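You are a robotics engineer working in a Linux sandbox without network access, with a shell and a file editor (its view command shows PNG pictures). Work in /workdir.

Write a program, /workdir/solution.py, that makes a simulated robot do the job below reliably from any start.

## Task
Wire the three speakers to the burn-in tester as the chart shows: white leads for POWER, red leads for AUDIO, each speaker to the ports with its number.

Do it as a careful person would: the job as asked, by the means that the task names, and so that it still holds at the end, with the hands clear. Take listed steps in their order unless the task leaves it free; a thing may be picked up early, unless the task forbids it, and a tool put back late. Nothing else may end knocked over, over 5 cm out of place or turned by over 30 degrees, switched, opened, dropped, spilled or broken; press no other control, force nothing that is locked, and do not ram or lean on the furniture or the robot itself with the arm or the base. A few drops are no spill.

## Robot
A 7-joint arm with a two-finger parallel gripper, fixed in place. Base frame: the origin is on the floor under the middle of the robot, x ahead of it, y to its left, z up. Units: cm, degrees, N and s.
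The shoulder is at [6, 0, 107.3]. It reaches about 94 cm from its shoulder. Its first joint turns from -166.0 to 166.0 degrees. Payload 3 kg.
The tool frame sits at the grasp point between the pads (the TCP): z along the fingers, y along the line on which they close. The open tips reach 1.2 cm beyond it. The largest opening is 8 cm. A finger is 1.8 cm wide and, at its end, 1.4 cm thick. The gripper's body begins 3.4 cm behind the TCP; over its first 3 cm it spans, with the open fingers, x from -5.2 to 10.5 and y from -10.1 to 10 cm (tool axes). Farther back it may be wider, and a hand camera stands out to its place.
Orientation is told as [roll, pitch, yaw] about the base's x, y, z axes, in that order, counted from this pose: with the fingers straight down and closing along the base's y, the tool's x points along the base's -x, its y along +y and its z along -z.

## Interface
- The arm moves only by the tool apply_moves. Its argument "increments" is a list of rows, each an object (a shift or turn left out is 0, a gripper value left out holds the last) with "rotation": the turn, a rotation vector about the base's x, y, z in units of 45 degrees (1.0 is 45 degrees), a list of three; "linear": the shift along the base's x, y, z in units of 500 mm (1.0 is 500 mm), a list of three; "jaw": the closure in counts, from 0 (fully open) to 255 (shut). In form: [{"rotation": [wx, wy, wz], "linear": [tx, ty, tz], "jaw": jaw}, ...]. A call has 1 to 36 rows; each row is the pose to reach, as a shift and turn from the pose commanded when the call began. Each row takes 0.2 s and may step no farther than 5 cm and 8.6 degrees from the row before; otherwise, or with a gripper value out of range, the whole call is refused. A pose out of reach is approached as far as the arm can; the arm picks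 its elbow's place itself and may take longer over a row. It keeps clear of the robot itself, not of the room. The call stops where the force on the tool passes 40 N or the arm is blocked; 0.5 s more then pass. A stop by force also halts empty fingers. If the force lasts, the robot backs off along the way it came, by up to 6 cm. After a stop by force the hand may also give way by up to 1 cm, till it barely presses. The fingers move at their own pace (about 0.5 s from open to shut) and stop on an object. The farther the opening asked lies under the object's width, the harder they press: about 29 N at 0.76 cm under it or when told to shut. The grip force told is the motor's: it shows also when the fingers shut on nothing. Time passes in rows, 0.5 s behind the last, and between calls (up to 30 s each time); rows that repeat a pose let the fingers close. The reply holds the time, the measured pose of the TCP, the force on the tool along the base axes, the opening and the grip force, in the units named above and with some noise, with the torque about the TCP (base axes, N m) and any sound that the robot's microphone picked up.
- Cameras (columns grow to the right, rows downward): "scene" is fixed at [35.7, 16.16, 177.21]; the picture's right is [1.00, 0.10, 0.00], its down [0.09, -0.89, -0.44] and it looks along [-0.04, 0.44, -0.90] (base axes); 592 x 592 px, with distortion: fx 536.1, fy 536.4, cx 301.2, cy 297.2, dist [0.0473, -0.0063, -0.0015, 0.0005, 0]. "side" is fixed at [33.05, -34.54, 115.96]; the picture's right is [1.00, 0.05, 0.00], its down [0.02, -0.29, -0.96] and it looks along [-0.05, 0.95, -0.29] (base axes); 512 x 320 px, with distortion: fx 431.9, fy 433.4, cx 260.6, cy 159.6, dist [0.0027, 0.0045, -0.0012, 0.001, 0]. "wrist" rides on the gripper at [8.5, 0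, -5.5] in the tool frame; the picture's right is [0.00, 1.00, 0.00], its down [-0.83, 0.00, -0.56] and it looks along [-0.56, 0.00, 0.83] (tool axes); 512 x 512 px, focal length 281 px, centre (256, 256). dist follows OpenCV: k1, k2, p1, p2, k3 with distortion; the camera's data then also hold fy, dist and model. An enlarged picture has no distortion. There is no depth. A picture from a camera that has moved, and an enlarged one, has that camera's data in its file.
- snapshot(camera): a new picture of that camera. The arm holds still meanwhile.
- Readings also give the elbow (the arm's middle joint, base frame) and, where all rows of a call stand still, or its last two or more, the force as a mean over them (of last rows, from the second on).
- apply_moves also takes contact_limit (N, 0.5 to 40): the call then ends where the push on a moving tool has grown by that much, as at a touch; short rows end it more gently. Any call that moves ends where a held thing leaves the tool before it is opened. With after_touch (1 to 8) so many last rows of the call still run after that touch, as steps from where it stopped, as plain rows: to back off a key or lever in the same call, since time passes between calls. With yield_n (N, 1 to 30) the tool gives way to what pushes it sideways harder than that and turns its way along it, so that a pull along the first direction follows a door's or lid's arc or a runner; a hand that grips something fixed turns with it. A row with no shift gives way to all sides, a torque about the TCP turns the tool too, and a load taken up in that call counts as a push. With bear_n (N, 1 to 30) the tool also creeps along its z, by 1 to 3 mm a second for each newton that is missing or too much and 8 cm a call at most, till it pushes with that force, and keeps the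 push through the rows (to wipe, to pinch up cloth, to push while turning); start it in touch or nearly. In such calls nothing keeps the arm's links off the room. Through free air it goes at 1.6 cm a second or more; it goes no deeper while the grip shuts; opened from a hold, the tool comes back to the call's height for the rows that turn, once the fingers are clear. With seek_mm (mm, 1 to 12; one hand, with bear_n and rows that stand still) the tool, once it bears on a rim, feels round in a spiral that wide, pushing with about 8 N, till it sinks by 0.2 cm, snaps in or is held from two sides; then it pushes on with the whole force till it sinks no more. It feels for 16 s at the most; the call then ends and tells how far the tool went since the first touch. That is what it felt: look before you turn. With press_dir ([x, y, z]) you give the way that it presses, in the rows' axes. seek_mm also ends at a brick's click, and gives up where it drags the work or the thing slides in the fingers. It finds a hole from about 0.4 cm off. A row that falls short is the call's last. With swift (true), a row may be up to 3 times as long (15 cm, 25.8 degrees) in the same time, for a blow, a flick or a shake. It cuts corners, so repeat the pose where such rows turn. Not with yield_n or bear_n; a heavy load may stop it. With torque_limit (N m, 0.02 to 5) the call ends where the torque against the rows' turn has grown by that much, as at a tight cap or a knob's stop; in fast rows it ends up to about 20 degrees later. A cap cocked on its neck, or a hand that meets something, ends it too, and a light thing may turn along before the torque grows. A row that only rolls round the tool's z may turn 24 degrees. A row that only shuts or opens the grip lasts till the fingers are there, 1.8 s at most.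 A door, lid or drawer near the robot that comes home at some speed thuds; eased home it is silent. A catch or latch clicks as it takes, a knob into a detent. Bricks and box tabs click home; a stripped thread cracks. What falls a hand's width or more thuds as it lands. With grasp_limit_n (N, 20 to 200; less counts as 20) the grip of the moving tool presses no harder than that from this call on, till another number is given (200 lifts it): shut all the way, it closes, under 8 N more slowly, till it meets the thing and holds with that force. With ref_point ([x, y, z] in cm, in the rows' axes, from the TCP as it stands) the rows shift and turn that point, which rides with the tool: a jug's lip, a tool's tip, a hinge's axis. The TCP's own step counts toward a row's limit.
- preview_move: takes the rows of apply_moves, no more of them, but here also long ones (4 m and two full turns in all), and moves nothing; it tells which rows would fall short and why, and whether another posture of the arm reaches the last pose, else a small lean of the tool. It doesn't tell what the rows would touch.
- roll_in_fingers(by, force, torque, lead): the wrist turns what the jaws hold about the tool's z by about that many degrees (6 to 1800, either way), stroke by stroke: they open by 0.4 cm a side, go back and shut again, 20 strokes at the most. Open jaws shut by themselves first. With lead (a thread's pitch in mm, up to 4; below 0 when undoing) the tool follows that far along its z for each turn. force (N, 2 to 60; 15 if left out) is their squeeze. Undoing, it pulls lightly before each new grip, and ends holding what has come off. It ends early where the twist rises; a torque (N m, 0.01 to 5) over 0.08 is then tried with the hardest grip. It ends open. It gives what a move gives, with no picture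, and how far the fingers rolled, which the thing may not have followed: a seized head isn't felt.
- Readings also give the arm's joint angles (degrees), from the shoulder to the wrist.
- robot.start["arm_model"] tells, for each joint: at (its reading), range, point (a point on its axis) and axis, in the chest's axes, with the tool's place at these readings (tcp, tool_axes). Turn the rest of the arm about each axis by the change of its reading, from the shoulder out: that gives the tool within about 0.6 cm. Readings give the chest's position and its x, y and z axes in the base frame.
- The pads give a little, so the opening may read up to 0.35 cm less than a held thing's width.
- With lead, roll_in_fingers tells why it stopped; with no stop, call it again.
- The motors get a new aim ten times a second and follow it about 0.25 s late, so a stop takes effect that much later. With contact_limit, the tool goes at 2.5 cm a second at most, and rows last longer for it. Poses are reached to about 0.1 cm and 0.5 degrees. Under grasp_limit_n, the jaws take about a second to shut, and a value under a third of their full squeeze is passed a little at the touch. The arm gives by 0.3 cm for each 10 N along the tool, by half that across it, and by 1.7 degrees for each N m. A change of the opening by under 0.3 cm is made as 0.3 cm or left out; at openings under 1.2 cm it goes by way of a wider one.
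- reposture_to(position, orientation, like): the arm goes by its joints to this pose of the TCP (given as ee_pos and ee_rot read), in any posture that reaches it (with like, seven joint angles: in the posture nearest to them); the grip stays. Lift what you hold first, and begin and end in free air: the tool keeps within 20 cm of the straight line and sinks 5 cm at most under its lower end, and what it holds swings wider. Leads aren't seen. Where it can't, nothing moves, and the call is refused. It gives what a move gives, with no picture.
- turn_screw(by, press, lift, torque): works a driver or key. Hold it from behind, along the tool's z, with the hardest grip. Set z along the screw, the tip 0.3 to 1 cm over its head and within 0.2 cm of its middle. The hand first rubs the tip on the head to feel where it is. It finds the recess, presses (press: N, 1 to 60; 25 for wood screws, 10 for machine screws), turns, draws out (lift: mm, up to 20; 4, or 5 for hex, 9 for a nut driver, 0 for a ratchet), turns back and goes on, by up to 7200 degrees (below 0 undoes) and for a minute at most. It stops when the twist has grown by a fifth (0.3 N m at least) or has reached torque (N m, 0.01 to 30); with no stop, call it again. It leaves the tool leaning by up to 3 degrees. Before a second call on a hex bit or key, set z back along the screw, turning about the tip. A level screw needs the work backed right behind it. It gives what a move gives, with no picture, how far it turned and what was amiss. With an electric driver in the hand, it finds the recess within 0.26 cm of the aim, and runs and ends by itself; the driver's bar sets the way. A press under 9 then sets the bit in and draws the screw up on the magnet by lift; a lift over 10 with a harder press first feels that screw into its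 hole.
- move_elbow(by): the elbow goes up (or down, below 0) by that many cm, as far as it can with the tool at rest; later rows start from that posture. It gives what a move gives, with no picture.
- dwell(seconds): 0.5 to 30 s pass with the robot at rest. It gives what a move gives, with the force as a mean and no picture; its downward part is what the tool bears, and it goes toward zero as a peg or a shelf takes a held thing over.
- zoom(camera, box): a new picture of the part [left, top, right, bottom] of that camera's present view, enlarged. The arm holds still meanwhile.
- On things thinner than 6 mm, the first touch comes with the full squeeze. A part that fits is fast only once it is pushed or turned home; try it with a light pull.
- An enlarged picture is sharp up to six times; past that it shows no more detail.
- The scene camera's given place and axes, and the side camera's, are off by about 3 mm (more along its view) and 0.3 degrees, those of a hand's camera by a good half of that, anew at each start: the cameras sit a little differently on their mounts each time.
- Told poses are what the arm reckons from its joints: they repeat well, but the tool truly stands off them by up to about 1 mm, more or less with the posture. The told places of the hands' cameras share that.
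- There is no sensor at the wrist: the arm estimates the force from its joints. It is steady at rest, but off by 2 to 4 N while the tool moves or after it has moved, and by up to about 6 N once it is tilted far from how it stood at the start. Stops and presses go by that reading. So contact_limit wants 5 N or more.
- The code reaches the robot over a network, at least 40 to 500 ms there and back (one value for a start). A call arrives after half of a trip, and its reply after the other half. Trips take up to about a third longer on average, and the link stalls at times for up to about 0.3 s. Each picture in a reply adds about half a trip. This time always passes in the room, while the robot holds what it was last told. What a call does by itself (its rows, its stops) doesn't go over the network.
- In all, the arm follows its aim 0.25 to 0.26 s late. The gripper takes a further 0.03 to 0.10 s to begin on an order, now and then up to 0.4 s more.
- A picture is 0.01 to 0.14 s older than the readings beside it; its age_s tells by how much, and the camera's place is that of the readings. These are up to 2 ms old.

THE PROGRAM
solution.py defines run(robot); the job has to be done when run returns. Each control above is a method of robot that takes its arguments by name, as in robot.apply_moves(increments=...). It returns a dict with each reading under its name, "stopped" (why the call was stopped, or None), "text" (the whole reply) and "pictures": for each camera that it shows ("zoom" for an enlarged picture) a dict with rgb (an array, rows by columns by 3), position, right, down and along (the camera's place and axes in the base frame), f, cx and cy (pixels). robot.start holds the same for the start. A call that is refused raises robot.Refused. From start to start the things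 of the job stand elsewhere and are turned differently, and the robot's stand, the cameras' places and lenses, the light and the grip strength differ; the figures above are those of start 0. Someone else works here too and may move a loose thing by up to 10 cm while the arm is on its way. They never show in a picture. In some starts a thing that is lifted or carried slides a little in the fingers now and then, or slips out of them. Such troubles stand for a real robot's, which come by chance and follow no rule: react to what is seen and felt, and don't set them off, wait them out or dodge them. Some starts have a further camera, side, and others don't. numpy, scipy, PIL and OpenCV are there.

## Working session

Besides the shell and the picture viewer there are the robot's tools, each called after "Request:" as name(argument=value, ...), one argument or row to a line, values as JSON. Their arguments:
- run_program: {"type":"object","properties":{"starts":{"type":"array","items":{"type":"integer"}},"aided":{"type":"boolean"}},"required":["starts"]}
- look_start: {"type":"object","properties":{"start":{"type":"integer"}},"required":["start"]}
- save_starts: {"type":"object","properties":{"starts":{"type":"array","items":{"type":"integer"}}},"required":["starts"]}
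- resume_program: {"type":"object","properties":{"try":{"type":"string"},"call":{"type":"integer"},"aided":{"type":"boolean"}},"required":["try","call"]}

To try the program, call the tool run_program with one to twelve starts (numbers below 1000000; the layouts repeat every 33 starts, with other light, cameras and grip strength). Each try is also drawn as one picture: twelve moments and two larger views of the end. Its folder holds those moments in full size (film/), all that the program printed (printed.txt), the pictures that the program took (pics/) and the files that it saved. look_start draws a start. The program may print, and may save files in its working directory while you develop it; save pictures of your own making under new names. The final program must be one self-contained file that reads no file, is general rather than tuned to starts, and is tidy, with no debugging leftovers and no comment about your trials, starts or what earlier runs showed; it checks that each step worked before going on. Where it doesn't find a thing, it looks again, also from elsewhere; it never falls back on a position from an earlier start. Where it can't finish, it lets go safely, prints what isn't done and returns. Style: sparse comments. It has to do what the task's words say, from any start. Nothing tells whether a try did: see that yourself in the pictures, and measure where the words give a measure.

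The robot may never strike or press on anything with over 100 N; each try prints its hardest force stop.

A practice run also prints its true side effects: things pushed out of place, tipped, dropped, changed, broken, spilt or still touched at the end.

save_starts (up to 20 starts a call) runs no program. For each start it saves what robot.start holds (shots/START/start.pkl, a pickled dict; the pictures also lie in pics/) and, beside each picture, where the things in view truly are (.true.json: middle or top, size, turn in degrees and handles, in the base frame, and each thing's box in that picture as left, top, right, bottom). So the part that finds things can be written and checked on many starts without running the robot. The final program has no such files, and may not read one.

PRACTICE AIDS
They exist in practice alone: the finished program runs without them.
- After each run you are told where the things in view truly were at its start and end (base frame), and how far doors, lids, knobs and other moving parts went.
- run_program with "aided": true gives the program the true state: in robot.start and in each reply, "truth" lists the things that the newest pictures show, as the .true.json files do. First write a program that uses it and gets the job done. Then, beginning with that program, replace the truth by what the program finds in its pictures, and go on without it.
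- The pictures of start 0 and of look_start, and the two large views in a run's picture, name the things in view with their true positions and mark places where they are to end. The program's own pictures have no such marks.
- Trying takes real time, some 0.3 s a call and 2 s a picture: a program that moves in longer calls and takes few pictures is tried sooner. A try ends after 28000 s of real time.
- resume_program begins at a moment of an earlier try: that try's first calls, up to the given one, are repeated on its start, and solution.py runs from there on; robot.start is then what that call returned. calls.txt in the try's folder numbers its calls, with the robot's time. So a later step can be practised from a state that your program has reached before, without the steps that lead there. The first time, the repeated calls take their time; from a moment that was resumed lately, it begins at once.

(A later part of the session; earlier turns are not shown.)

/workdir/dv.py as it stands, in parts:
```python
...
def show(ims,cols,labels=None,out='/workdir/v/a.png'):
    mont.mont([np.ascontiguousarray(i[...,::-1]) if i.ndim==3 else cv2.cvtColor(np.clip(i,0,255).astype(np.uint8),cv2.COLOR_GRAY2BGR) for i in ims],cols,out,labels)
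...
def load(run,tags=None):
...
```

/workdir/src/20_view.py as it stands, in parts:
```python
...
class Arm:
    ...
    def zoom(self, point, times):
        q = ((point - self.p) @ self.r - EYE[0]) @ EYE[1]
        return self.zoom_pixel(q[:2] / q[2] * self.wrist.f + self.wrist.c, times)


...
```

Request:
run_program(
  starts=[300,301,302,303,304,305,306,307,308,309,310,311],
)

```text
start 300: the program ran to its end; ended at 626 s after 498 calls; force stops 0; side effects: none; picture: runs/053_start300/film.png
truly, at the start (base frame, cm): white power lead middle [51.7, 37.9, 74.2]; wide white plug middle [51.6, 53.1, 74.4], turned 0.0 degrees; slim white plug middle [51.8, 22.9, 74.4], turned -180.0 degrees; red audio lead middle [55.5, -1.8, 74.2]; red plug middle [55.6, 13.6, 74.5], turned -1.0 degrees; red plug middle [55.3, -17.2, 74.5], turned 179.0 degrees; white power lead middle [68.7, 36.2, 74.4]; wide white plug middle [65.4, 50.9, 74.4], turned 11.0 degrees; slim white plug middle [71.6, 21.4, 74.4], turned -171.0 degrees; red audio lead middle [59.8, 10.8, 74.2]; red plug middle [59.2, 26.2, 74.5], turned 2.0 degrees; red plug middle [60.2, -4.6, 74.5], turned -178.0 degrees; white power lead middle [70.0, 30.0, 74.2]; wide white plug middle [73.1, 44.8, 74.4], turned -12.0 degrees; slim white plug middle [67.0, 15.3, 74.4], turned 168.0 degrees; red audio lead middle [61.9, -2.2, 74.2]
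truly, at the end (base frame, cm): white power lead middle [65.4, 23.0, 79.2]; wide white plug middle [73.1, 27.5, 76.9], turned -90.0 degrees; slim white plug middle [73.0, 20.9, 83.8], turned -90.0 degrees; red audio lead middle [65.5, 15.6, 79.7]; red plug middle [73.4, 10.5, 77.0], turned -90.0 degrees; red plug middle [73.4, 17.1, 83.8], turned -90.0 degrees; white power lead middle [66.7, 14.7, 78.6]; wide white plug middle [73.1, 22.9, 76.9], turned -89.0 degrees; slim white plug middle [73.0, 9.7, 83.9], turned -90.0 degrees; red audio lead middle [65.0, 5.5, 79.6]; red plug middle [73.4, 5.9, 77.0], turned -90.0 degrees; red plug middle [73.4, 5.9, 83.8], turned -90.0 degrees; white power lead middle [65.1, 32.7, 79.0]; wide white plug middle [73.1, 32.1, 77.0], turned -89.0 degrees; slim white plug middle [73.0, 32.1, 83.9], turned -90.0 degrees; red audio lead middle [67.1, 23.9, 78.8]
All six leads are plugged in at both ends.

start 301: the program ran to its end; ended at 1716 s after 1164 calls; force stops 100, the hardest at 133 N; side effects: audio lead is still touched; picture: runs/053_start301/film.png
truly, at the start (base frame, cm): white power lead middle [5.4, 61.7, 74.2]; wide white plug middle [-4.9, 72.8, 74.4], turned 43.0 degrees; slim white plug middle [15.5, 50.7, 74.4], turned -137.0 degrees; red audio lead middle [33.0, 37.7, 74.2]; red plug middle [23.0, 49.4, 74.5], turned 40.0 degrees; red plug middle [42.9, 25.9, 74.5], turned -140.0 degrees; white power lead middle [8.6, 65.1, 74.2]; wide white plug middle [-2.5, 75.4, 74.4], turned 47.0 degrees; slim white plug middle [19.6, 54.8, 74.4], turned -133.0 degrees; red audio lead middle [50.3, 39.2, 74.2]; red plug middle [42.0, 52.2, 74.5], turned 32.0 degrees; red plug middle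 [58.5, 26.1, 74.5], turned -148.0 degrees; white power lead middle [18.8, 66.9, 74.2]; wide white plug middle [5.2, 73.6, 74.4], turned 64.0 degrees; slim white plug middle [32.3, 60.2, 74.4], turned -116.0 degrees; red audio lead middle [42.3, 38.0, 74.2]
truly, at the end (base frame, cm): white power lead middle [35.1, 55.5, 78.0]; wide white plug middle [32.0, 64.4, 77.0], turned -45.0 degrees; slim white plug middle [41.3, 54.9, 83.8], turned -43.0 degrees; red audio lead middle [35.5, 53.5, 85.9]; red plug middle [40.8, 55.7, 77.1], turned -47.0 degrees; red plug middle [36.2, 60.3, 83.9], turned -46.0 degrees; white power lead middle [24.8, 63.3, 78.3]; wide white plug middle [27.6, 58.5, 75.4], turned -16.0 degrees; slim white plug middle [26.4, 61.4, 74.5], turned 12.0 degrees; red audio lead middle [27.5, 60.6, 77.7]; red plug middle [28.3, 68.4, 83.8], turned -46.0 degrees; red plug middle [37.7, 59.0, 77.0], turned 134.0 degrees; white power lead middle [19.8, 65.1, 79.0]; wide white plug middle [25.5, 70.8, 76.9], turned -44.0 degrees; slim white plug middle [25.4, 70.8, 83.8], turned -46.0 degrees; red audio lead middle [38.2, 46.7, 79.1]
Not done: the POWER lead 2 is not in the speaker.

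start 302: the program ran to its end; ended at 630 s after 476 calls; force stops 0; side effects: none; picture: runs/053_start302/film.png
truly, at the start (base frame, cm): white power lead middle [16.5, 58.2, 74.2]; wide white plug middle [6.6, 69.7, 74.4], turned 41.0 degrees; slim white plug middle [26.3, 46.9, 74.4], turned -139.0 degrees; red audio lead middle [37.9, 38.2, 74.2]; red plug middle [28.4, 50.4, 74.5], turned 38.0 degrees; red plug middle [47.4, 26.1, 74.5], turned -142.0 degrees; white power lead middle [12.9, 64.9, 74.2]; wide white plug middle [2.1, 75.6, 74.4], turned 46.0 degrees; slim white plug middle [23.5, 54.4, 74.4], turned -135.0 degrees; red audio lead middle [37.8, 55.4, 74.3]; red plug middle [27.4, 66.7, 74.5], turned 43.0 degrees; red plug middle [48.3, 44.1, 74.5], turned -137.0 degrees; white power lead middle [31.0, 68.4, 74.2]; wide white plug middle [21.4, 80.1, 74.4], turned 34.0 degrees; slim white plug middle [42.5, 59.0, 74.4], turned -121.0 degrees; red audio lead middle [42.2, 42.1, 74.2]
truly, at the end (base frame, cm): white power lead middle [37.2, 57.6, 78.8]; wide white plug middle [35.5, 67.9, 77.0], turned -45.0 degrees; slim white plug middle [44.8, 58.5, 83.8], turned -45.0 degrees; red audio lead middle [35.3, 57.4, 80.0]; red plug middle [44.5, 59.3, 77.0], turned -45.0 degrees; red plug middle [39.8, 64.0, 83.8], turned -46.0 degrees; white power lead middle [29.8, 62.6, 79.3]; wide white plug middle [32.3, 71.2, 77.0], turned -45.0 degrees; slim white plug middle [36.8, 66.4, 83.9], turned -46.0 degrees; red audio lead middle [42.0, 49.8, 79.6]; red plug middle [47.7, 56.1, 83.8], turned -45.0 degrees; red plug middle [47.7, 56.1, 77.0], turned -45.0 degrees; white power lead middle [23.4, 68.7, 79.2];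 wide white plug middle [29.0, 74.4, 77.0], turned -45.0 degrees; slim white plug middle [28.9, 74.3, 83.8], turned -45.0 degrees; red audio lead middle [30.6, 63.4, 78.7]
All six leads are plugged in at both ends.

start 303: the program ran to its end; ended at 945 s after 562 calls; force stops 1, the hardest at 40 N; side effects: none; picture: runs/053_start303/film.png
truly, at the start (base frame, cm): white power lead middle [41.6, 23.3, 74.2]; wide white plug middle [41.6, 38.4, 74.4], turned 0.0 degrees; slim white plug middle [41.7, 8.2, 74.4], turned -180.0 degrees; red audio lead middle [49.0, -19.1, 74.2]; red plug middle [46.1, -3.9, 74.5], turned 11.0 degrees; red plug middle [51.8, -34.2, 74.5], turned -169.0 degrees; white power lead middle [55.4, 18.2, 74.4]; wide white plug middle [46.0, 29.8, 74.5], turned 47.0 degrees; slim white plug middle [62.0, 4.8, 74.4], turned -160.0 degrees; red audio lead middle [58.5, -4.4, 74.4]; red plug middle [62.7, 10.2, 74.6], turned -26.0 degrees; red plug middle [57.8, -19.7, 74.5], turned -176.0 degrees; white power lead middle [55.0, 26.9, 74.2]; wide white plug middle [58.0, 41.8, 74.4], turned -11.0 degrees; slim white plug middle [52.4, 12.2, 74.4], turned 171.0 degrees; red audio lead middle [53.1, -11.4, 74.2]
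truly, at the end (base frame, cm): white power lead middle [55.0, 22.2, 79.2]; wide white plug middle [63.1, 22.1, 77.0], turned -89.0 degrees; slim white plug middle [63.0, 22.1, 83.8], turned -90.0 degrees; red audio lead middle [55.5, 5.5, 79.9]; red plug middle [63.4, 0.5, 77.0], turned -90.0 degrees; red plug middle [63.4, 7.1, 83.8], turned -90.0 degrees; white power lead middle [56.4, 5.2, 78.7]; wide white plug middle [63.1, 12.9, 77.0], turned 90.0 degrees; slim white plug middle [63.0, -0.3, 83.8], turned 91.0 degrees; red audio lead middle [57.0, 13.8, 78.4]; red plug middle [63.4, 18.3, 83.8], turned -90.0 degrees; red plug middle [63.4, 5.1, 77.0], turned -90.0 degrees; white power lead middle [55.5, 13.5, 78.6]; wide white plug middle [63.1, 17.5, 77.0], turned -90.0 degrees; slim white plug middle [63.0, 10.9, 83.8], turned -90.0 degrees; red audio lead middle [54.9, -4.5, 79.8]
All six leads are plugged in at both ends.

start 304: the program ran to its end; ended at 1106 s after 785 calls; force stops 0; side effects: none; picture: runs/053_start304/film.png
truly, at the start (base frame, cm): white power lead middle [64.8, 28.3, 74.5]; wide white plug middle [56.3, 39.4, 74.4], turned 56.0 degrees; slim white plug middle [65.5, 14.1, 74.4], turned 170.0 degrees; red audio lead middle [53.4, 5.7, 74.2]; red plug middle [53.2, 21.1, 74.5], turned 1.0 degrees; red plug middle [53.5, -9.7, 74.5], turned -179.0 degrees; white power lead middle [68.8, 41.5, 74.4]; wide white plug middle [66.5, 56.4, 74.4], turned 8.0 degrees; slim white plug middle [70.5, 26.6, 74.4], turned -177.0 degrees; red audio lead middle [59.5, 13.2, 74.2]; red plug middle [59.1, 28.6, 74.5], turned 1.0 degrees; red plug middle [59.7, -2.2, 74.5], turned -179.0 degrees; white power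 lead middle [68.9, 43.3, 74.2]; wide white plug middle [72.2, 58.1, 74.4], turned -11.0 degrees; slim white plug middle [65.6, 28.6, 74.4], turned 171.0 degrees; red audio lead middle [62.0, 1.7, 74.2]
truly, at the end (base frame, cm): white power lead middle [65.4, 28.1, 79.1]; wide white plug middle [73.1, 32.5, 77.0], turned -89.0 degrees; slim white plug middle [73.0, 26.0, 83.9], turned -90.0 degrees; red audio lead middle [67.5, 28.7, 79.9]; red plug middle [73.4, 20.1, 77.0], turned -90.0 degrees; red plug middle [73.4, 33.3, 83.8], turned -90.0 degrees; white power lead middle [65.0, 37.1, 79.0]; wide white plug middle [73.1, 37.1, 77.0], turned -90.0 degrees; slim white plug middle [73.0, 37.1, 83.7], turned -90.0 degrees; red audio lead middle [64.9, 10.6, 79.7]; red plug middle [73.4, 10.9, 77.0], turned -90.0 degrees; red plug middle [73.4, 10.9, 83.8], turned -90.0 degrees; white power lead middle [68.0, 21.1, 81.6]; wide white plug middle [73.1, 27.9, 77.0], turned 91.0 degrees; slim white plug middle [73.0, 14.7, 83.8], turned 90.0 degrees; red audio lead middle [65.8, 20.9, 79.0]
All six leads are plugged in at both ends.

start 305: the program ran to its end; ended at 957 s after 662 calls; force stops 1, the hardest at 40 N; side effects: none; picture: runs/053_start305/film.png
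truly, at the start (base frame, cm): white power lead middle [37.8, 46.6, 74.2]; wide white plug middle [38.7, 61.8, 74.4], turned -3.0 degrees; slim white plug middle [36.9, 31.6, 74.4], turned 177.0 degrees; red audio lead middle [40.7, 2.7, 74.2]; red plug middle [39.4, 18.0, 74.5], turned 5.0 degrees; red plug middle [41.9, -12.7, 74.5], turned -175.0 degrees; white power lead middle [42.6, 49.2, 74.2]; wide white plug middle [42.5, 64.3, 74.4], turned 0.0 degrees; slim white plug middle [42.6, 34.2, 74.4], turned -180.0 degrees; red audio lead middle [52.9, 21.5, 74.2]; red plug middle [55.9, 36.6, 74.5], turned -12.0 degrees; red plug middle [49.9, 6.4, 74.5], turned 169.0 degrees; white power lead middle [51.7, 44.2, 74.2]; wide white plug middle [50.2, 59.2, 74.4], turned 8.0 degrees; slim white plug middle [52.1, 29.1, 74.4], turned -180.0 degrees; red audio lead middle [48.8, 10.1, 74.2]
truly, at the end (base frame, cm): white power lead middle [50.3, 33.7, 79.0]; wide white plug middle [58.1, 37.5, 77.0], turned -91.0 degrees; slim white plug middle [58.0, 30.9, 83.7], turned -90.0 degrees; red audio lead middle [51.1, 25.8, 78.7]; red plug middle [58.4, 20.5, 77.0], turned -90.0 degrees; red plug middle [58.4, 27.1, 83.8], turned -90.0 degrees; white power lead middle [51.4, 25.2, 78.5]; wide white plug middle [58.1, 32.9, 77.0], turned -89.0 degrees; slim white plug middle [58.0, 19.7, 83.9], turned -90.0 degrees; red audio lead middle [50.0, 15.2, 79.6]; red plug middle [58.4, 15.9, 83.8], turned -89.0 degrees; red plug middle [58.4, 15.9, 77.0], turned -91.0 degrees; white power lead middle [50.1, 42.2, 78.9]; wide white plug middle [58.1, 42.1, 77.0], turned -90.0 degrees; slim white plug middle [58.0, 42.1, 83.8], turned -91.0 degrees; red audio lead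 middle [51.9, 33.7, 78.7]
All six leads are plugged in at both ends.

start 306: the program ran to its end; ended at 2145 s after 1394 calls; force stops 5, the hardest at 85 N; side effects: none; picture: runs/053_start306/film.png
truly, at the start (base frame, cm): white power lead middle [8.9, 58.6, 74.2]; wide white plug middle [-0.9, 70.1, 74.4], turned 40.0 degrees; slim white plug middle [18.5, 47.1, 74.4], turned -140.0 degrees; red audio lead middle [42.8, 35.1, 74.3]; red plug middle [29.2, 42.2, 74.5], turned 64.0 degrees; red plug middle [55.9, 26.9, 74.5], turned -124.0 degrees; white power lead middle [6.7, 66.4, 74.2]; wide white plug middle [-3.3, 77.8, 74.4], turned 41.0 degrees; slim white plug middle [16.6, 55.1, 74.4], turned -139.0 degrees; red audio lead middle [38.0, 55.4, 74.2]; red plug middle [27.1, 66.4, 74.5], turned 45.0 degrees; red plug middle [48.8, 44.4, 74.5], turned -135.0 degrees; white power lead middle [20.7, 70.0, 74.2]; wide white plug middle [11.9, 82.3, 74.4], turned 35.0 degrees; slim white plug middle [29.4, 57.7, 74.4], turned -145.0 degrees; red audio lead middle [37.2, 40.5, 74.8]
truly, at the end (base frame, cm): white power lead middle [23.0, 62.4, 79.7]; wide white plug middle [25.2, 71.2, 77.0], turned -45.0 degrees; slim white plug middle [29.8, 66.4, 83.8], turned -46.0 degrees; red audio lead middle [23.6, 63.3, 78.7]; red plug middle [34.1, 62.6, 77.0], turned 135.0 degrees; red plug middle [24.8, 71.9, 83.8], turned 135.0 degrees; white power lead middle [16.2, 68.6, 79.6]; wide white plug middle [21.9, 74.4, 77.0], turned -45.0 degrees; slim white plug middle [21.8, 74.3, 83.9], turned -45.0 degrees; red audio lead middle [35.0, 49.9, 79.2]; red plug middle [40.7, 56.1, 83.8], turned -45.0 degrees; red plug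 middle [40.7, 56.1, 77.0], turned -45.0 degrees; white power lead middle [31.4, 60.6, 81.3]; wide white plug middle [28.5, 67.9, 77.0], turned 135.0 degrees; slim white plug middle [37.7, 58.5, 83.8], turned -45.0 degrees; red audio lead middle [28.1, 58.3, 79.7]
All six leads are plugged in at both ends.

start 307: the program ran to its end; ended at 719 s after 508 calls; force stops 0; side effects: none; picture: runs/053_start307/film.png
truly, at the start (base frame, cm): white power lead middle [50.7, -7.6, 74.2]; wide white plug middle [61.1, 3.3, 74.4], turned -44.0 degrees; slim white plug middle [40.3, -18.5, 74.4], turned 136.0 degrees; red audio lead middle [29.6, -37.5, 74.3]; red plug middle [39.0, -25.4, 74.5], turned -36.0 degrees; red plug middle [18.0, -47.4, 74.5], turned 121.0 degrees; white power lead middle [56.2, -26.0, 74.2]; wide white plug middle [65.4, -14.0, 74.4], turned -37.0 degrees; slim white plug middle [47.0, -37.9, 74.4], turned 143.0 degrees; red audio lead middle [42.0, -37.6, 74.2]; red plug middle [52.1, -26.0, 74.5], turned -41.0 degrees; red plug middle [31.9, -49.2, 74.5], turned 139.0 degrees; white power lead middle [69.0, -22.5, 74.2]; wide white plug middle [82.3, -15.2, 74.4], turned -61.0 degrees; slim white plug middle [56.0, -30.0, 74.4], turned 120.0 degrees; red audio lead middle [33.6, -33.6, 74.4]
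truly, at the end (base frame, cm): white power lead middle [47.1, -33.7, 78.8]; wide white plug middle [57.3, -32.0, 77.0], turned -135.0 degrees; slim white plug middle [47.9, -41.2, 83.8], turned -135.0 degrees; red audio lead middle [52.9, -27.1, 78.7]; red plug middle [52.0, -37.7, 77.0], turned -135.0 degrees; red plug middle [61.3, -28.3, 83.8], turned -136.0 degrees; white power lead middle [51.9, -26.5, 79.1]; wide white plug middle [60.5, -28.7, 77.0], turned -134.0 degrees; slim white plug middle [55.8, -33.3, 83.8], turned -135.0 degrees; red audio lead middle [39.1, -38.6, 79.5]; red plug middle [45.5, -44.2, 83.8], turned -134.0 degrees; red plug middle [45.5, -44.2, 77.0], turned -136.0 degrees; white power lead middle [58.2, -19.7, 79.3]; wide white plug middle [63.8, -25.5, 77.0], turned -134.0 degrees; slim white plug middle [63.7, -25.4, 83.8], turned -135.0 degrees; red audio lead middle [47.0, -31.7, 79.9]
All six leads are plugged in at both ends.

start 308: the program ran to its end; ended at 807 s after 524 calls; force stops 0; side effects: none; picture: runs/053_start308/film.png
truly, at the start (base frame, cm): white power lead middle [37.2, 45.0, 74.2]; wide white plug middle [38.4, 60.1, 74.4], turned -5.0 degrees; slim white plug middle [36.0, 30.0, 74.4], turned 175.0 degrees; red audio lead middle [51.3, 18.0, 74.2]; red plug middle [51.6, 33.4, 74.5], turned -1.0 degrees; red plug middle [50.9, 2.6, 74.5], turned 179.0 degrees; white power lead middle [42.3, 44.2, 74.2]; wide white plug middle [42.1, 59.3, 74.4], turned 1.0 degrees; slim white plug middle [42.4, 29.1, 74.4], turned -179.0 degrees; red audio lead middle [43.6, 6.2, 74.2]; red plug middle [43.4, 21.6, 74.5], turned 1.0 degrees; red plug middle [43.9, -9.2, 74.5], turned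 -179.0 degrees; white power lead middle [54.6, 29.5, 74.2]; wide white plug middle [56.4, 44.6, 74.4], turned -6.0 degrees; slim white plug middle [52.9, 14.6, 74.4], turned 173.0 degrees; red audio lead middle [55.6, 15.3, 74.2]
truly, at the end (base frame, cm): white power lead middle [50.6, 27.4, 79.6]; wide white plug middle [58.1, 32.5, 77.0], turned -89.0 degrees; slim white plug middle [58.0, 25.9, 83.8], turned -90.0 degrees; red audio lead middle [50.0, 10.2, 79.4]; red plug middle [58.4, 10.9, 83.7], turned -89.0 degrees; red plug middle [58.4, 10.9, 77.0], turned -90.0 degrees; white power lead middle [51.6, 19.8, 78.5]; wide white plug middle [58.1, 27.9, 76.9], turned -89.0 degrees; slim white plug middle [58.0, 14.7, 83.8], turned -90.0 degrees; red audio lead middle [51.0, 27.2, 78.6]; red plug middle [58.4, 20.1, 77.0], turned -90.0 degrees; red plug middle [58.4, 33.3, 83.8], turned -90.0 degrees; white power lead middle [50.1, 37.1, 79.0]; wide white plug middle [58.1, 37.1, 77.0], turned -89.0 degrees; slim white plug middle [58.0, 37.1, 83.8], turned -90.0 degrees; red audio lead middle [50.4, 19.9, 78.9]
All six leads are plugged in at both ends.

start 309: the program ran to its end; ended at 666 s after 476 calls; force stops 0; side effects: none; picture: runs/053_start309/film.png
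truly, at the start (base frame, cm): white power lead middle [6.4, 46.0, 74.2]; wide white plug middle [-3.4, 57.5, 74.4], turned 40.0 degrees; slim white plug middle [16.1, 34.5, 74.4], turned -140.0 degrees; red audio lead middle [30.9, 24.3, 74.2]; red plug middle [19.8, 35.0, 74.5], turned 46.0 degrees; red plug middle [42.0, 13.7, 74.5], turned -134.0 degrees; white power lead middle [15.8, 56.9, 74.2]; wide white plug middle [4.0, 66.4, 74.4], turned 47.0 degrees; slim white plug middle [28.5, 49.1, 74.4], turned -117.0 degrees; red audio lead middle [33.2, 41.3, 74.2]; red plug middle [19.9, 49.0, 74.5], turned 58.0 degrees; red plug middle [46.4, 33.4, 74.5], turned -121.0 degrees; white power lead middle [5.6, 55.0, 74.2]; wide white plug middle [-5.7, 65.1, 74.4], turned 48.0 degrees; slim white plug middle [16.7, 45.0, 74.4], turned -132.0 degrees; red audio lead middle [34.4, 31.6, 74.2]
truly, at the end (base frame, cm): white power lead middle [30.1, 43.5, 78.7]; wide white plug middle [28.4, 53.8, 77.0], turned -45.0 degrees; slim white plug middle [37.7, 44.4, 83.8], turned -45.0 degrees; red audio lead middle [28.2, 43.3, 79.9]; red plug middle [37.4, 45.2, 77.0], turned -45.0 degrees; red plug middle [32.7, 49.8, 83.8], turned -45.0 degrees; white power lead middle [16.1, 54.5, 79.4]; wide white plug middle [21.9, 60.3, 77.0], turned -45.0 degrees; slim white plug middle [21.9, 60.2, 83.8], turned -45.0 degrees; red audio lead middle [35.0, 35.6, 79.6]; red plug middle [40.6, 41.9, 77.0], turned -45.0 degrees; red plug middle [40.6, 41.9, 83.8], turned -45.0 degrees; white power lead middle [23.1, 48.2, 79.6]; wide white plug middle [25.2, 57.0, 76.9], turned -44.0 degrees; slim white plug middle [29.8, 52.3, 83.8], turned -45.0 degrees; red audio lead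 middle [23.5, 48.9, 78.5]
All six leads are plugged in at both ends.

start 310: the program ran to its end; ended at 629 s after 477 calls; force stops 0; side effects: none; picture: runs/053_start310/film.png
truly, at the start (base frame, cm): white power lead middle [1.9, 48.6, 74.2]; wide white plug middle [-8.9, 59.1, 74.4], turned 46.0 degrees; slim white plug middle [12.7, 38.0, 74.4], turned -134.0 degrees; red audio lead middle [39.3, 29.2, 74.3]; red plug middle [30.5, 41.8, 74.5], turned 28.0 degrees; red plug middle [49.0, 17.3, 74.5], turned -144.0 degrees; white power lead middle [4.0, 55.5, 74.2]; wide white plug middle [-6.8, 66.1, 74.4], turned 45.0 degrees; slim white plug middle [14.6, 44.8, 74.4], turned -135.0 degrees; red audio lead middle [25.0, 32.1, 74.2]; red plug middle [13.4, 42.2, 74.5], turned 49.0 degrees; red plug middle [36.6, 22.0, 74.5], turned -131.0 degrees; white power lead middle [11.7, 63.7, 74.2]; wide white plug middle [4.7, 77.1, 74.4], turned 27.0 degrees; slim white plug middle [18.5, 50.3, 74.4], turned -153.0 degrees; red audio lead middle [32.2, 41.0, 74.6]
truly, at the end (base frame, cm): white power lead middle [26.4, 46.9, 78.5]; wide white plug middle [24.9, 57.3, 77.0], turned -44.0 degrees; slim white plug middle [34.1, 47.9, 83.7], turned -45.0 degrees; red audio lead middle [32.0, 39.0, 79.5]; red plug middle [37.1, 45.5, 83.8], turned 135.0 degrees; red plug middle [37.1, 45.5, 77.0], turned 135.0 degrees; white power lead middle [12.6, 58.2, 79.0]; wide white plug middle [18.4, 63.8, 76.9], turned -44.0 degrees; slim white plug middle [18.3, 63.7, 83.7], turned -45.0 degrees; red audio lead middle [24.7, 46.8, 79.6]; red plug middle [33.9, 48.7, 77.0], turned -46.0 degrees; red plug middle [29.2, 53.4, 83.7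], turned -45.0 degrees; white power lead middle [19.9, 51.6, 79.6]; wide white plug middle [21.7, 60.6, 77.0], turned -44.0 degrees; slim white plug middle [26.2, 55.8, 83.8], turned -45.0 degrees; red audio lead middle [20.1, 53.2, 78.4]
All six leads are plugged in at both ends.

start 311: the program ran to its end; ended at 617 s after 488 calls; force stops 0; side effects: none; picture: runs/053_start311/film.png
truly, at the start (base frame, cm): white power lead middle [65.0, 35.8, 74.2]; wide white plug middle [62.7, 50.8, 74.4], turned 9.0 degrees; slim white plug middle [66.9, 20.9, 74.4], turned -173.0 degrees; red audio lead middle [53.2, 6.3, 74.2]; red plug middle [54.1, 21.7, 74.5], turned -3.0 degrees; red plug middle [52.3, -9.1, 74.5], turned 177.0 degrees; white power lead middle [50.9, 33.9, 74.2]; wide white plug middle [50.8, 49.1, 74.4], turned 0.0 degrees; slim white plug middle [50.9, 18.9, 74.4], turned -180.0 degrees; red audio lead middle [58.6, 1.9, 74.2]; red plug middle [58.1, 17.3, 74.5], turned 2.0 degrees; red plug middle [59.1, -13.5, 74.5], turned -178.0 degrees; white power lead middle [65.8, 42.3, 74.2]; wide white plug middle [62.6, 57.1, 74.4], turned 13.0 degrees; slim white plug middle [68.8, 27.6, 74.4], turned -168.0 degrees; red audio lead middle [60.6, 11.9, 74.2]
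truly, at the end (base frame, cm): white power lead middle [66.8, 19.6, 78.8]; wide white plug middle [73.1, 27.9, 77.0], turned -90.0 degrees; slim white plug middle [73.0, 14.7, 83.8], turned -90.0 degrees; red audio lead middle [65.6, 20.7, 79.9]; red plug middle [73.4, 15.5, 77.0], turned -90.0 degrees; red plug middle [73.4, 22.1, 83.8], turned -90.0 degrees; white power lead middle [65.3, 30.5, 79.4]; wide white plug middle [73.1, 32.5, 77.0], turned -90.0 degrees; slim white plug middle [73.0, 25.9, 83.8], turned -90.0 degrees; red audio lead middle [66.4, 28.1, 78.6]; red plug middle [73.4, 20.1, 77.0], turned -90.0 degrees; red plug middle [73.4, 33.3, 83.8], turned -90.0 degrees; white power lead middle [65.5, 35.3, 79.0]; wide white plug middle [73.1, 37.1, 77.0], turned -90.0 degrees; slim white plug middle [73.0, 37.1, 83.8], turned -90.0 degrees; red audio lead middle [65.0, 10.5, 79.7]
All six leads are plugged in at both ends.
```

```bash
cd /workdir; head -5 runs/053_start301/calls.txt; grep -n -i "stop" runs/053_start301/calls.txt | head -30 | cut -c1-200; echo; grep -n -i "stop" runs/053_start306/calls.txt | grep -v "changed by" | head -20 | cut -c1-200
```

```text
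1 1.8 s reposture_to
2 2.0 s snapshot
3 3.5 s reposture_to
4 5.4 s apply_moves
5 5.6 s zoom
```

View /workdir/runs/053_start301/film.png

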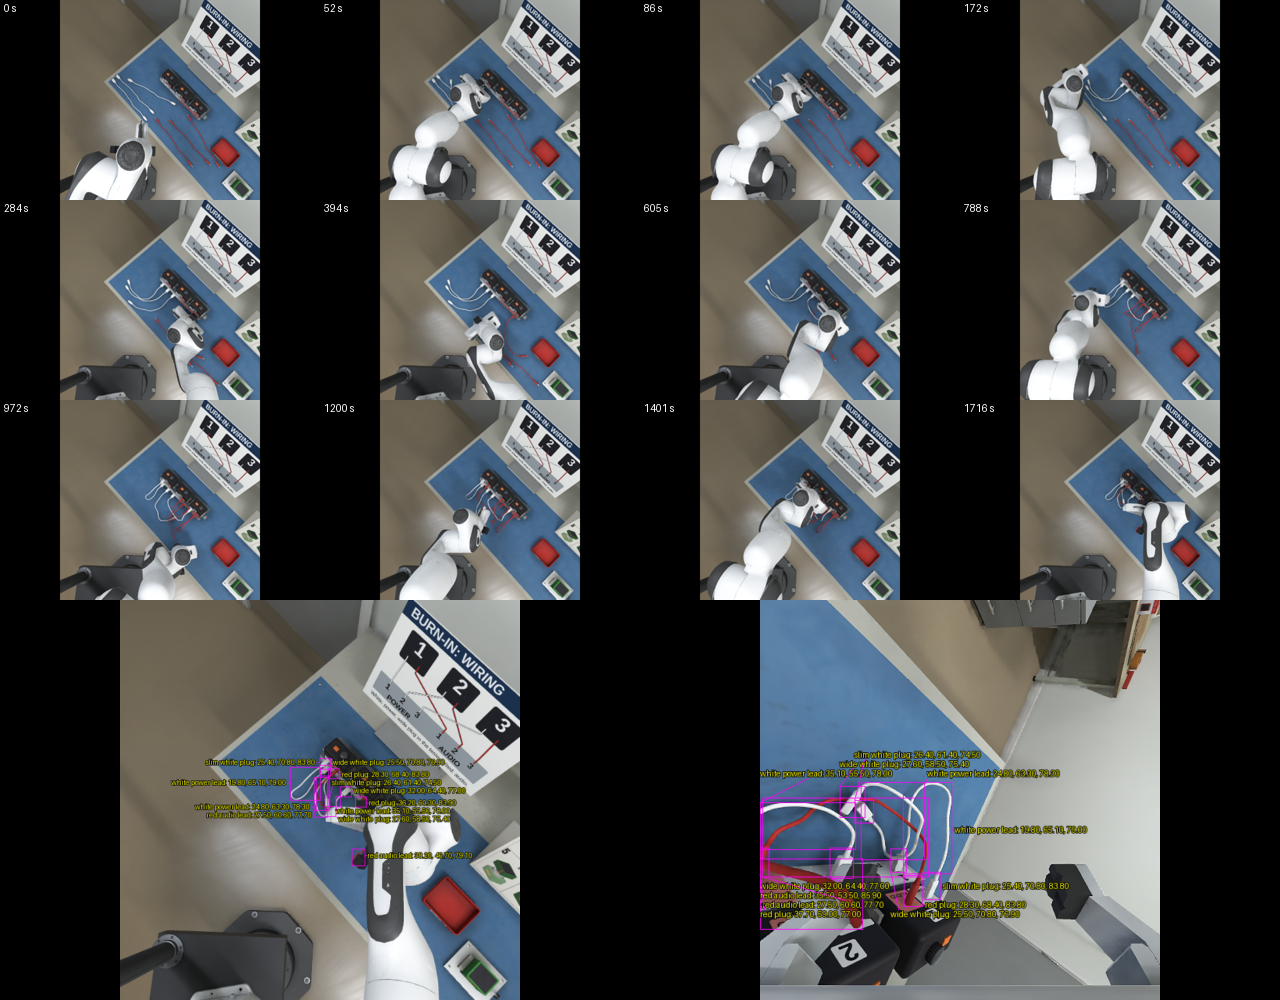

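```bash
cd /workdir && ls runs/053_start301/pics | sed -n '7,30p' | tr '\n' ' '; echo; cat runs/053_start301/pics/$(ls runs/053_start301/pics | grep zoom.json | sed -n 8p); echo; cat > t33.py <<'E'
# surveys of a final-build run, from its saved pictures: t33.py RUN i0 i1
from dv import *
run=sys.argv[1]; fs=sorted(glob.glob('runs/%s/pics/*zoom.json'%run),key=lambda f:int(os.path.basename(f).split('_')[0]))
D=[(f,json.load(open(f))) for f in fs]
hi=[(f,d) for f,d in D if d['position'][2]>125]
groups=[]
for f,d in hi:
    n=int(os.path.basename(f).split('_')[0])
    if groups and n==groups[-1][-1][0]+1 and np.allclose(d['position'],groups[-1][-1][2]['position'],atol=0.05): groups[-1].append((n,f,d))
    else: groups.append([(n,f,d)])
print(len(groups),[g[0][0] for g in groups])
ims=[];lab=[]
for i in eval('[%s]'%sys.argv[2]):
    g=groups[i]; im=cv2.imread(g[2][1][:-4]+'png')[::-1,::-1,::-1]; ims.append(cv2.resize(np.ascontiguousarray(im[60:460]),None,fx=0.75,fy=0.75,interpolation=cv2.INTER_AREA)); lab.append('%d pic%d'%(i,g[0][0]))
show(ims,4,lab)
E
python3 t33.py 053_start301 "*range(8,28)"
```

```text
002_wrist.json 002_wrist.png 006_zoom.json 006_zoom.png 007_zoom.json 007_zoom.png 009_zoom.json 009_zoom.png 011_zoom.json 011_zoom.png 014_zoom.json 014_zoom.png 016_zoom.json 016_zoom.png 020_zoom.json 020_zoom.png 021_zoom.json 021_zoom.png 022_zoom.json 022_zoom.png 026_zoom.json 026_zoom.png 034_zoom.json 034_zoom.png 
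{"position": [21.97, 42.02, 129.16], "right": [-0.7066, 0.7076, 0.0024], "down": [0.6551, 0.6529, 0.3803], "along": [0.2676, 0.2703, -0.9248], "f": 733.2, "cx": 653.1, "cy": 384.0, "age_s": 0.08}
31 [20, 86, 127, 164, 182, 248, 286, 326, 344, 384, 417, 455, 492, 535, 593, 607, 624, 641, 694, 711, 749, 771, 797, 814, 828, 844, 859, 875, 890, 906, 1005]
```

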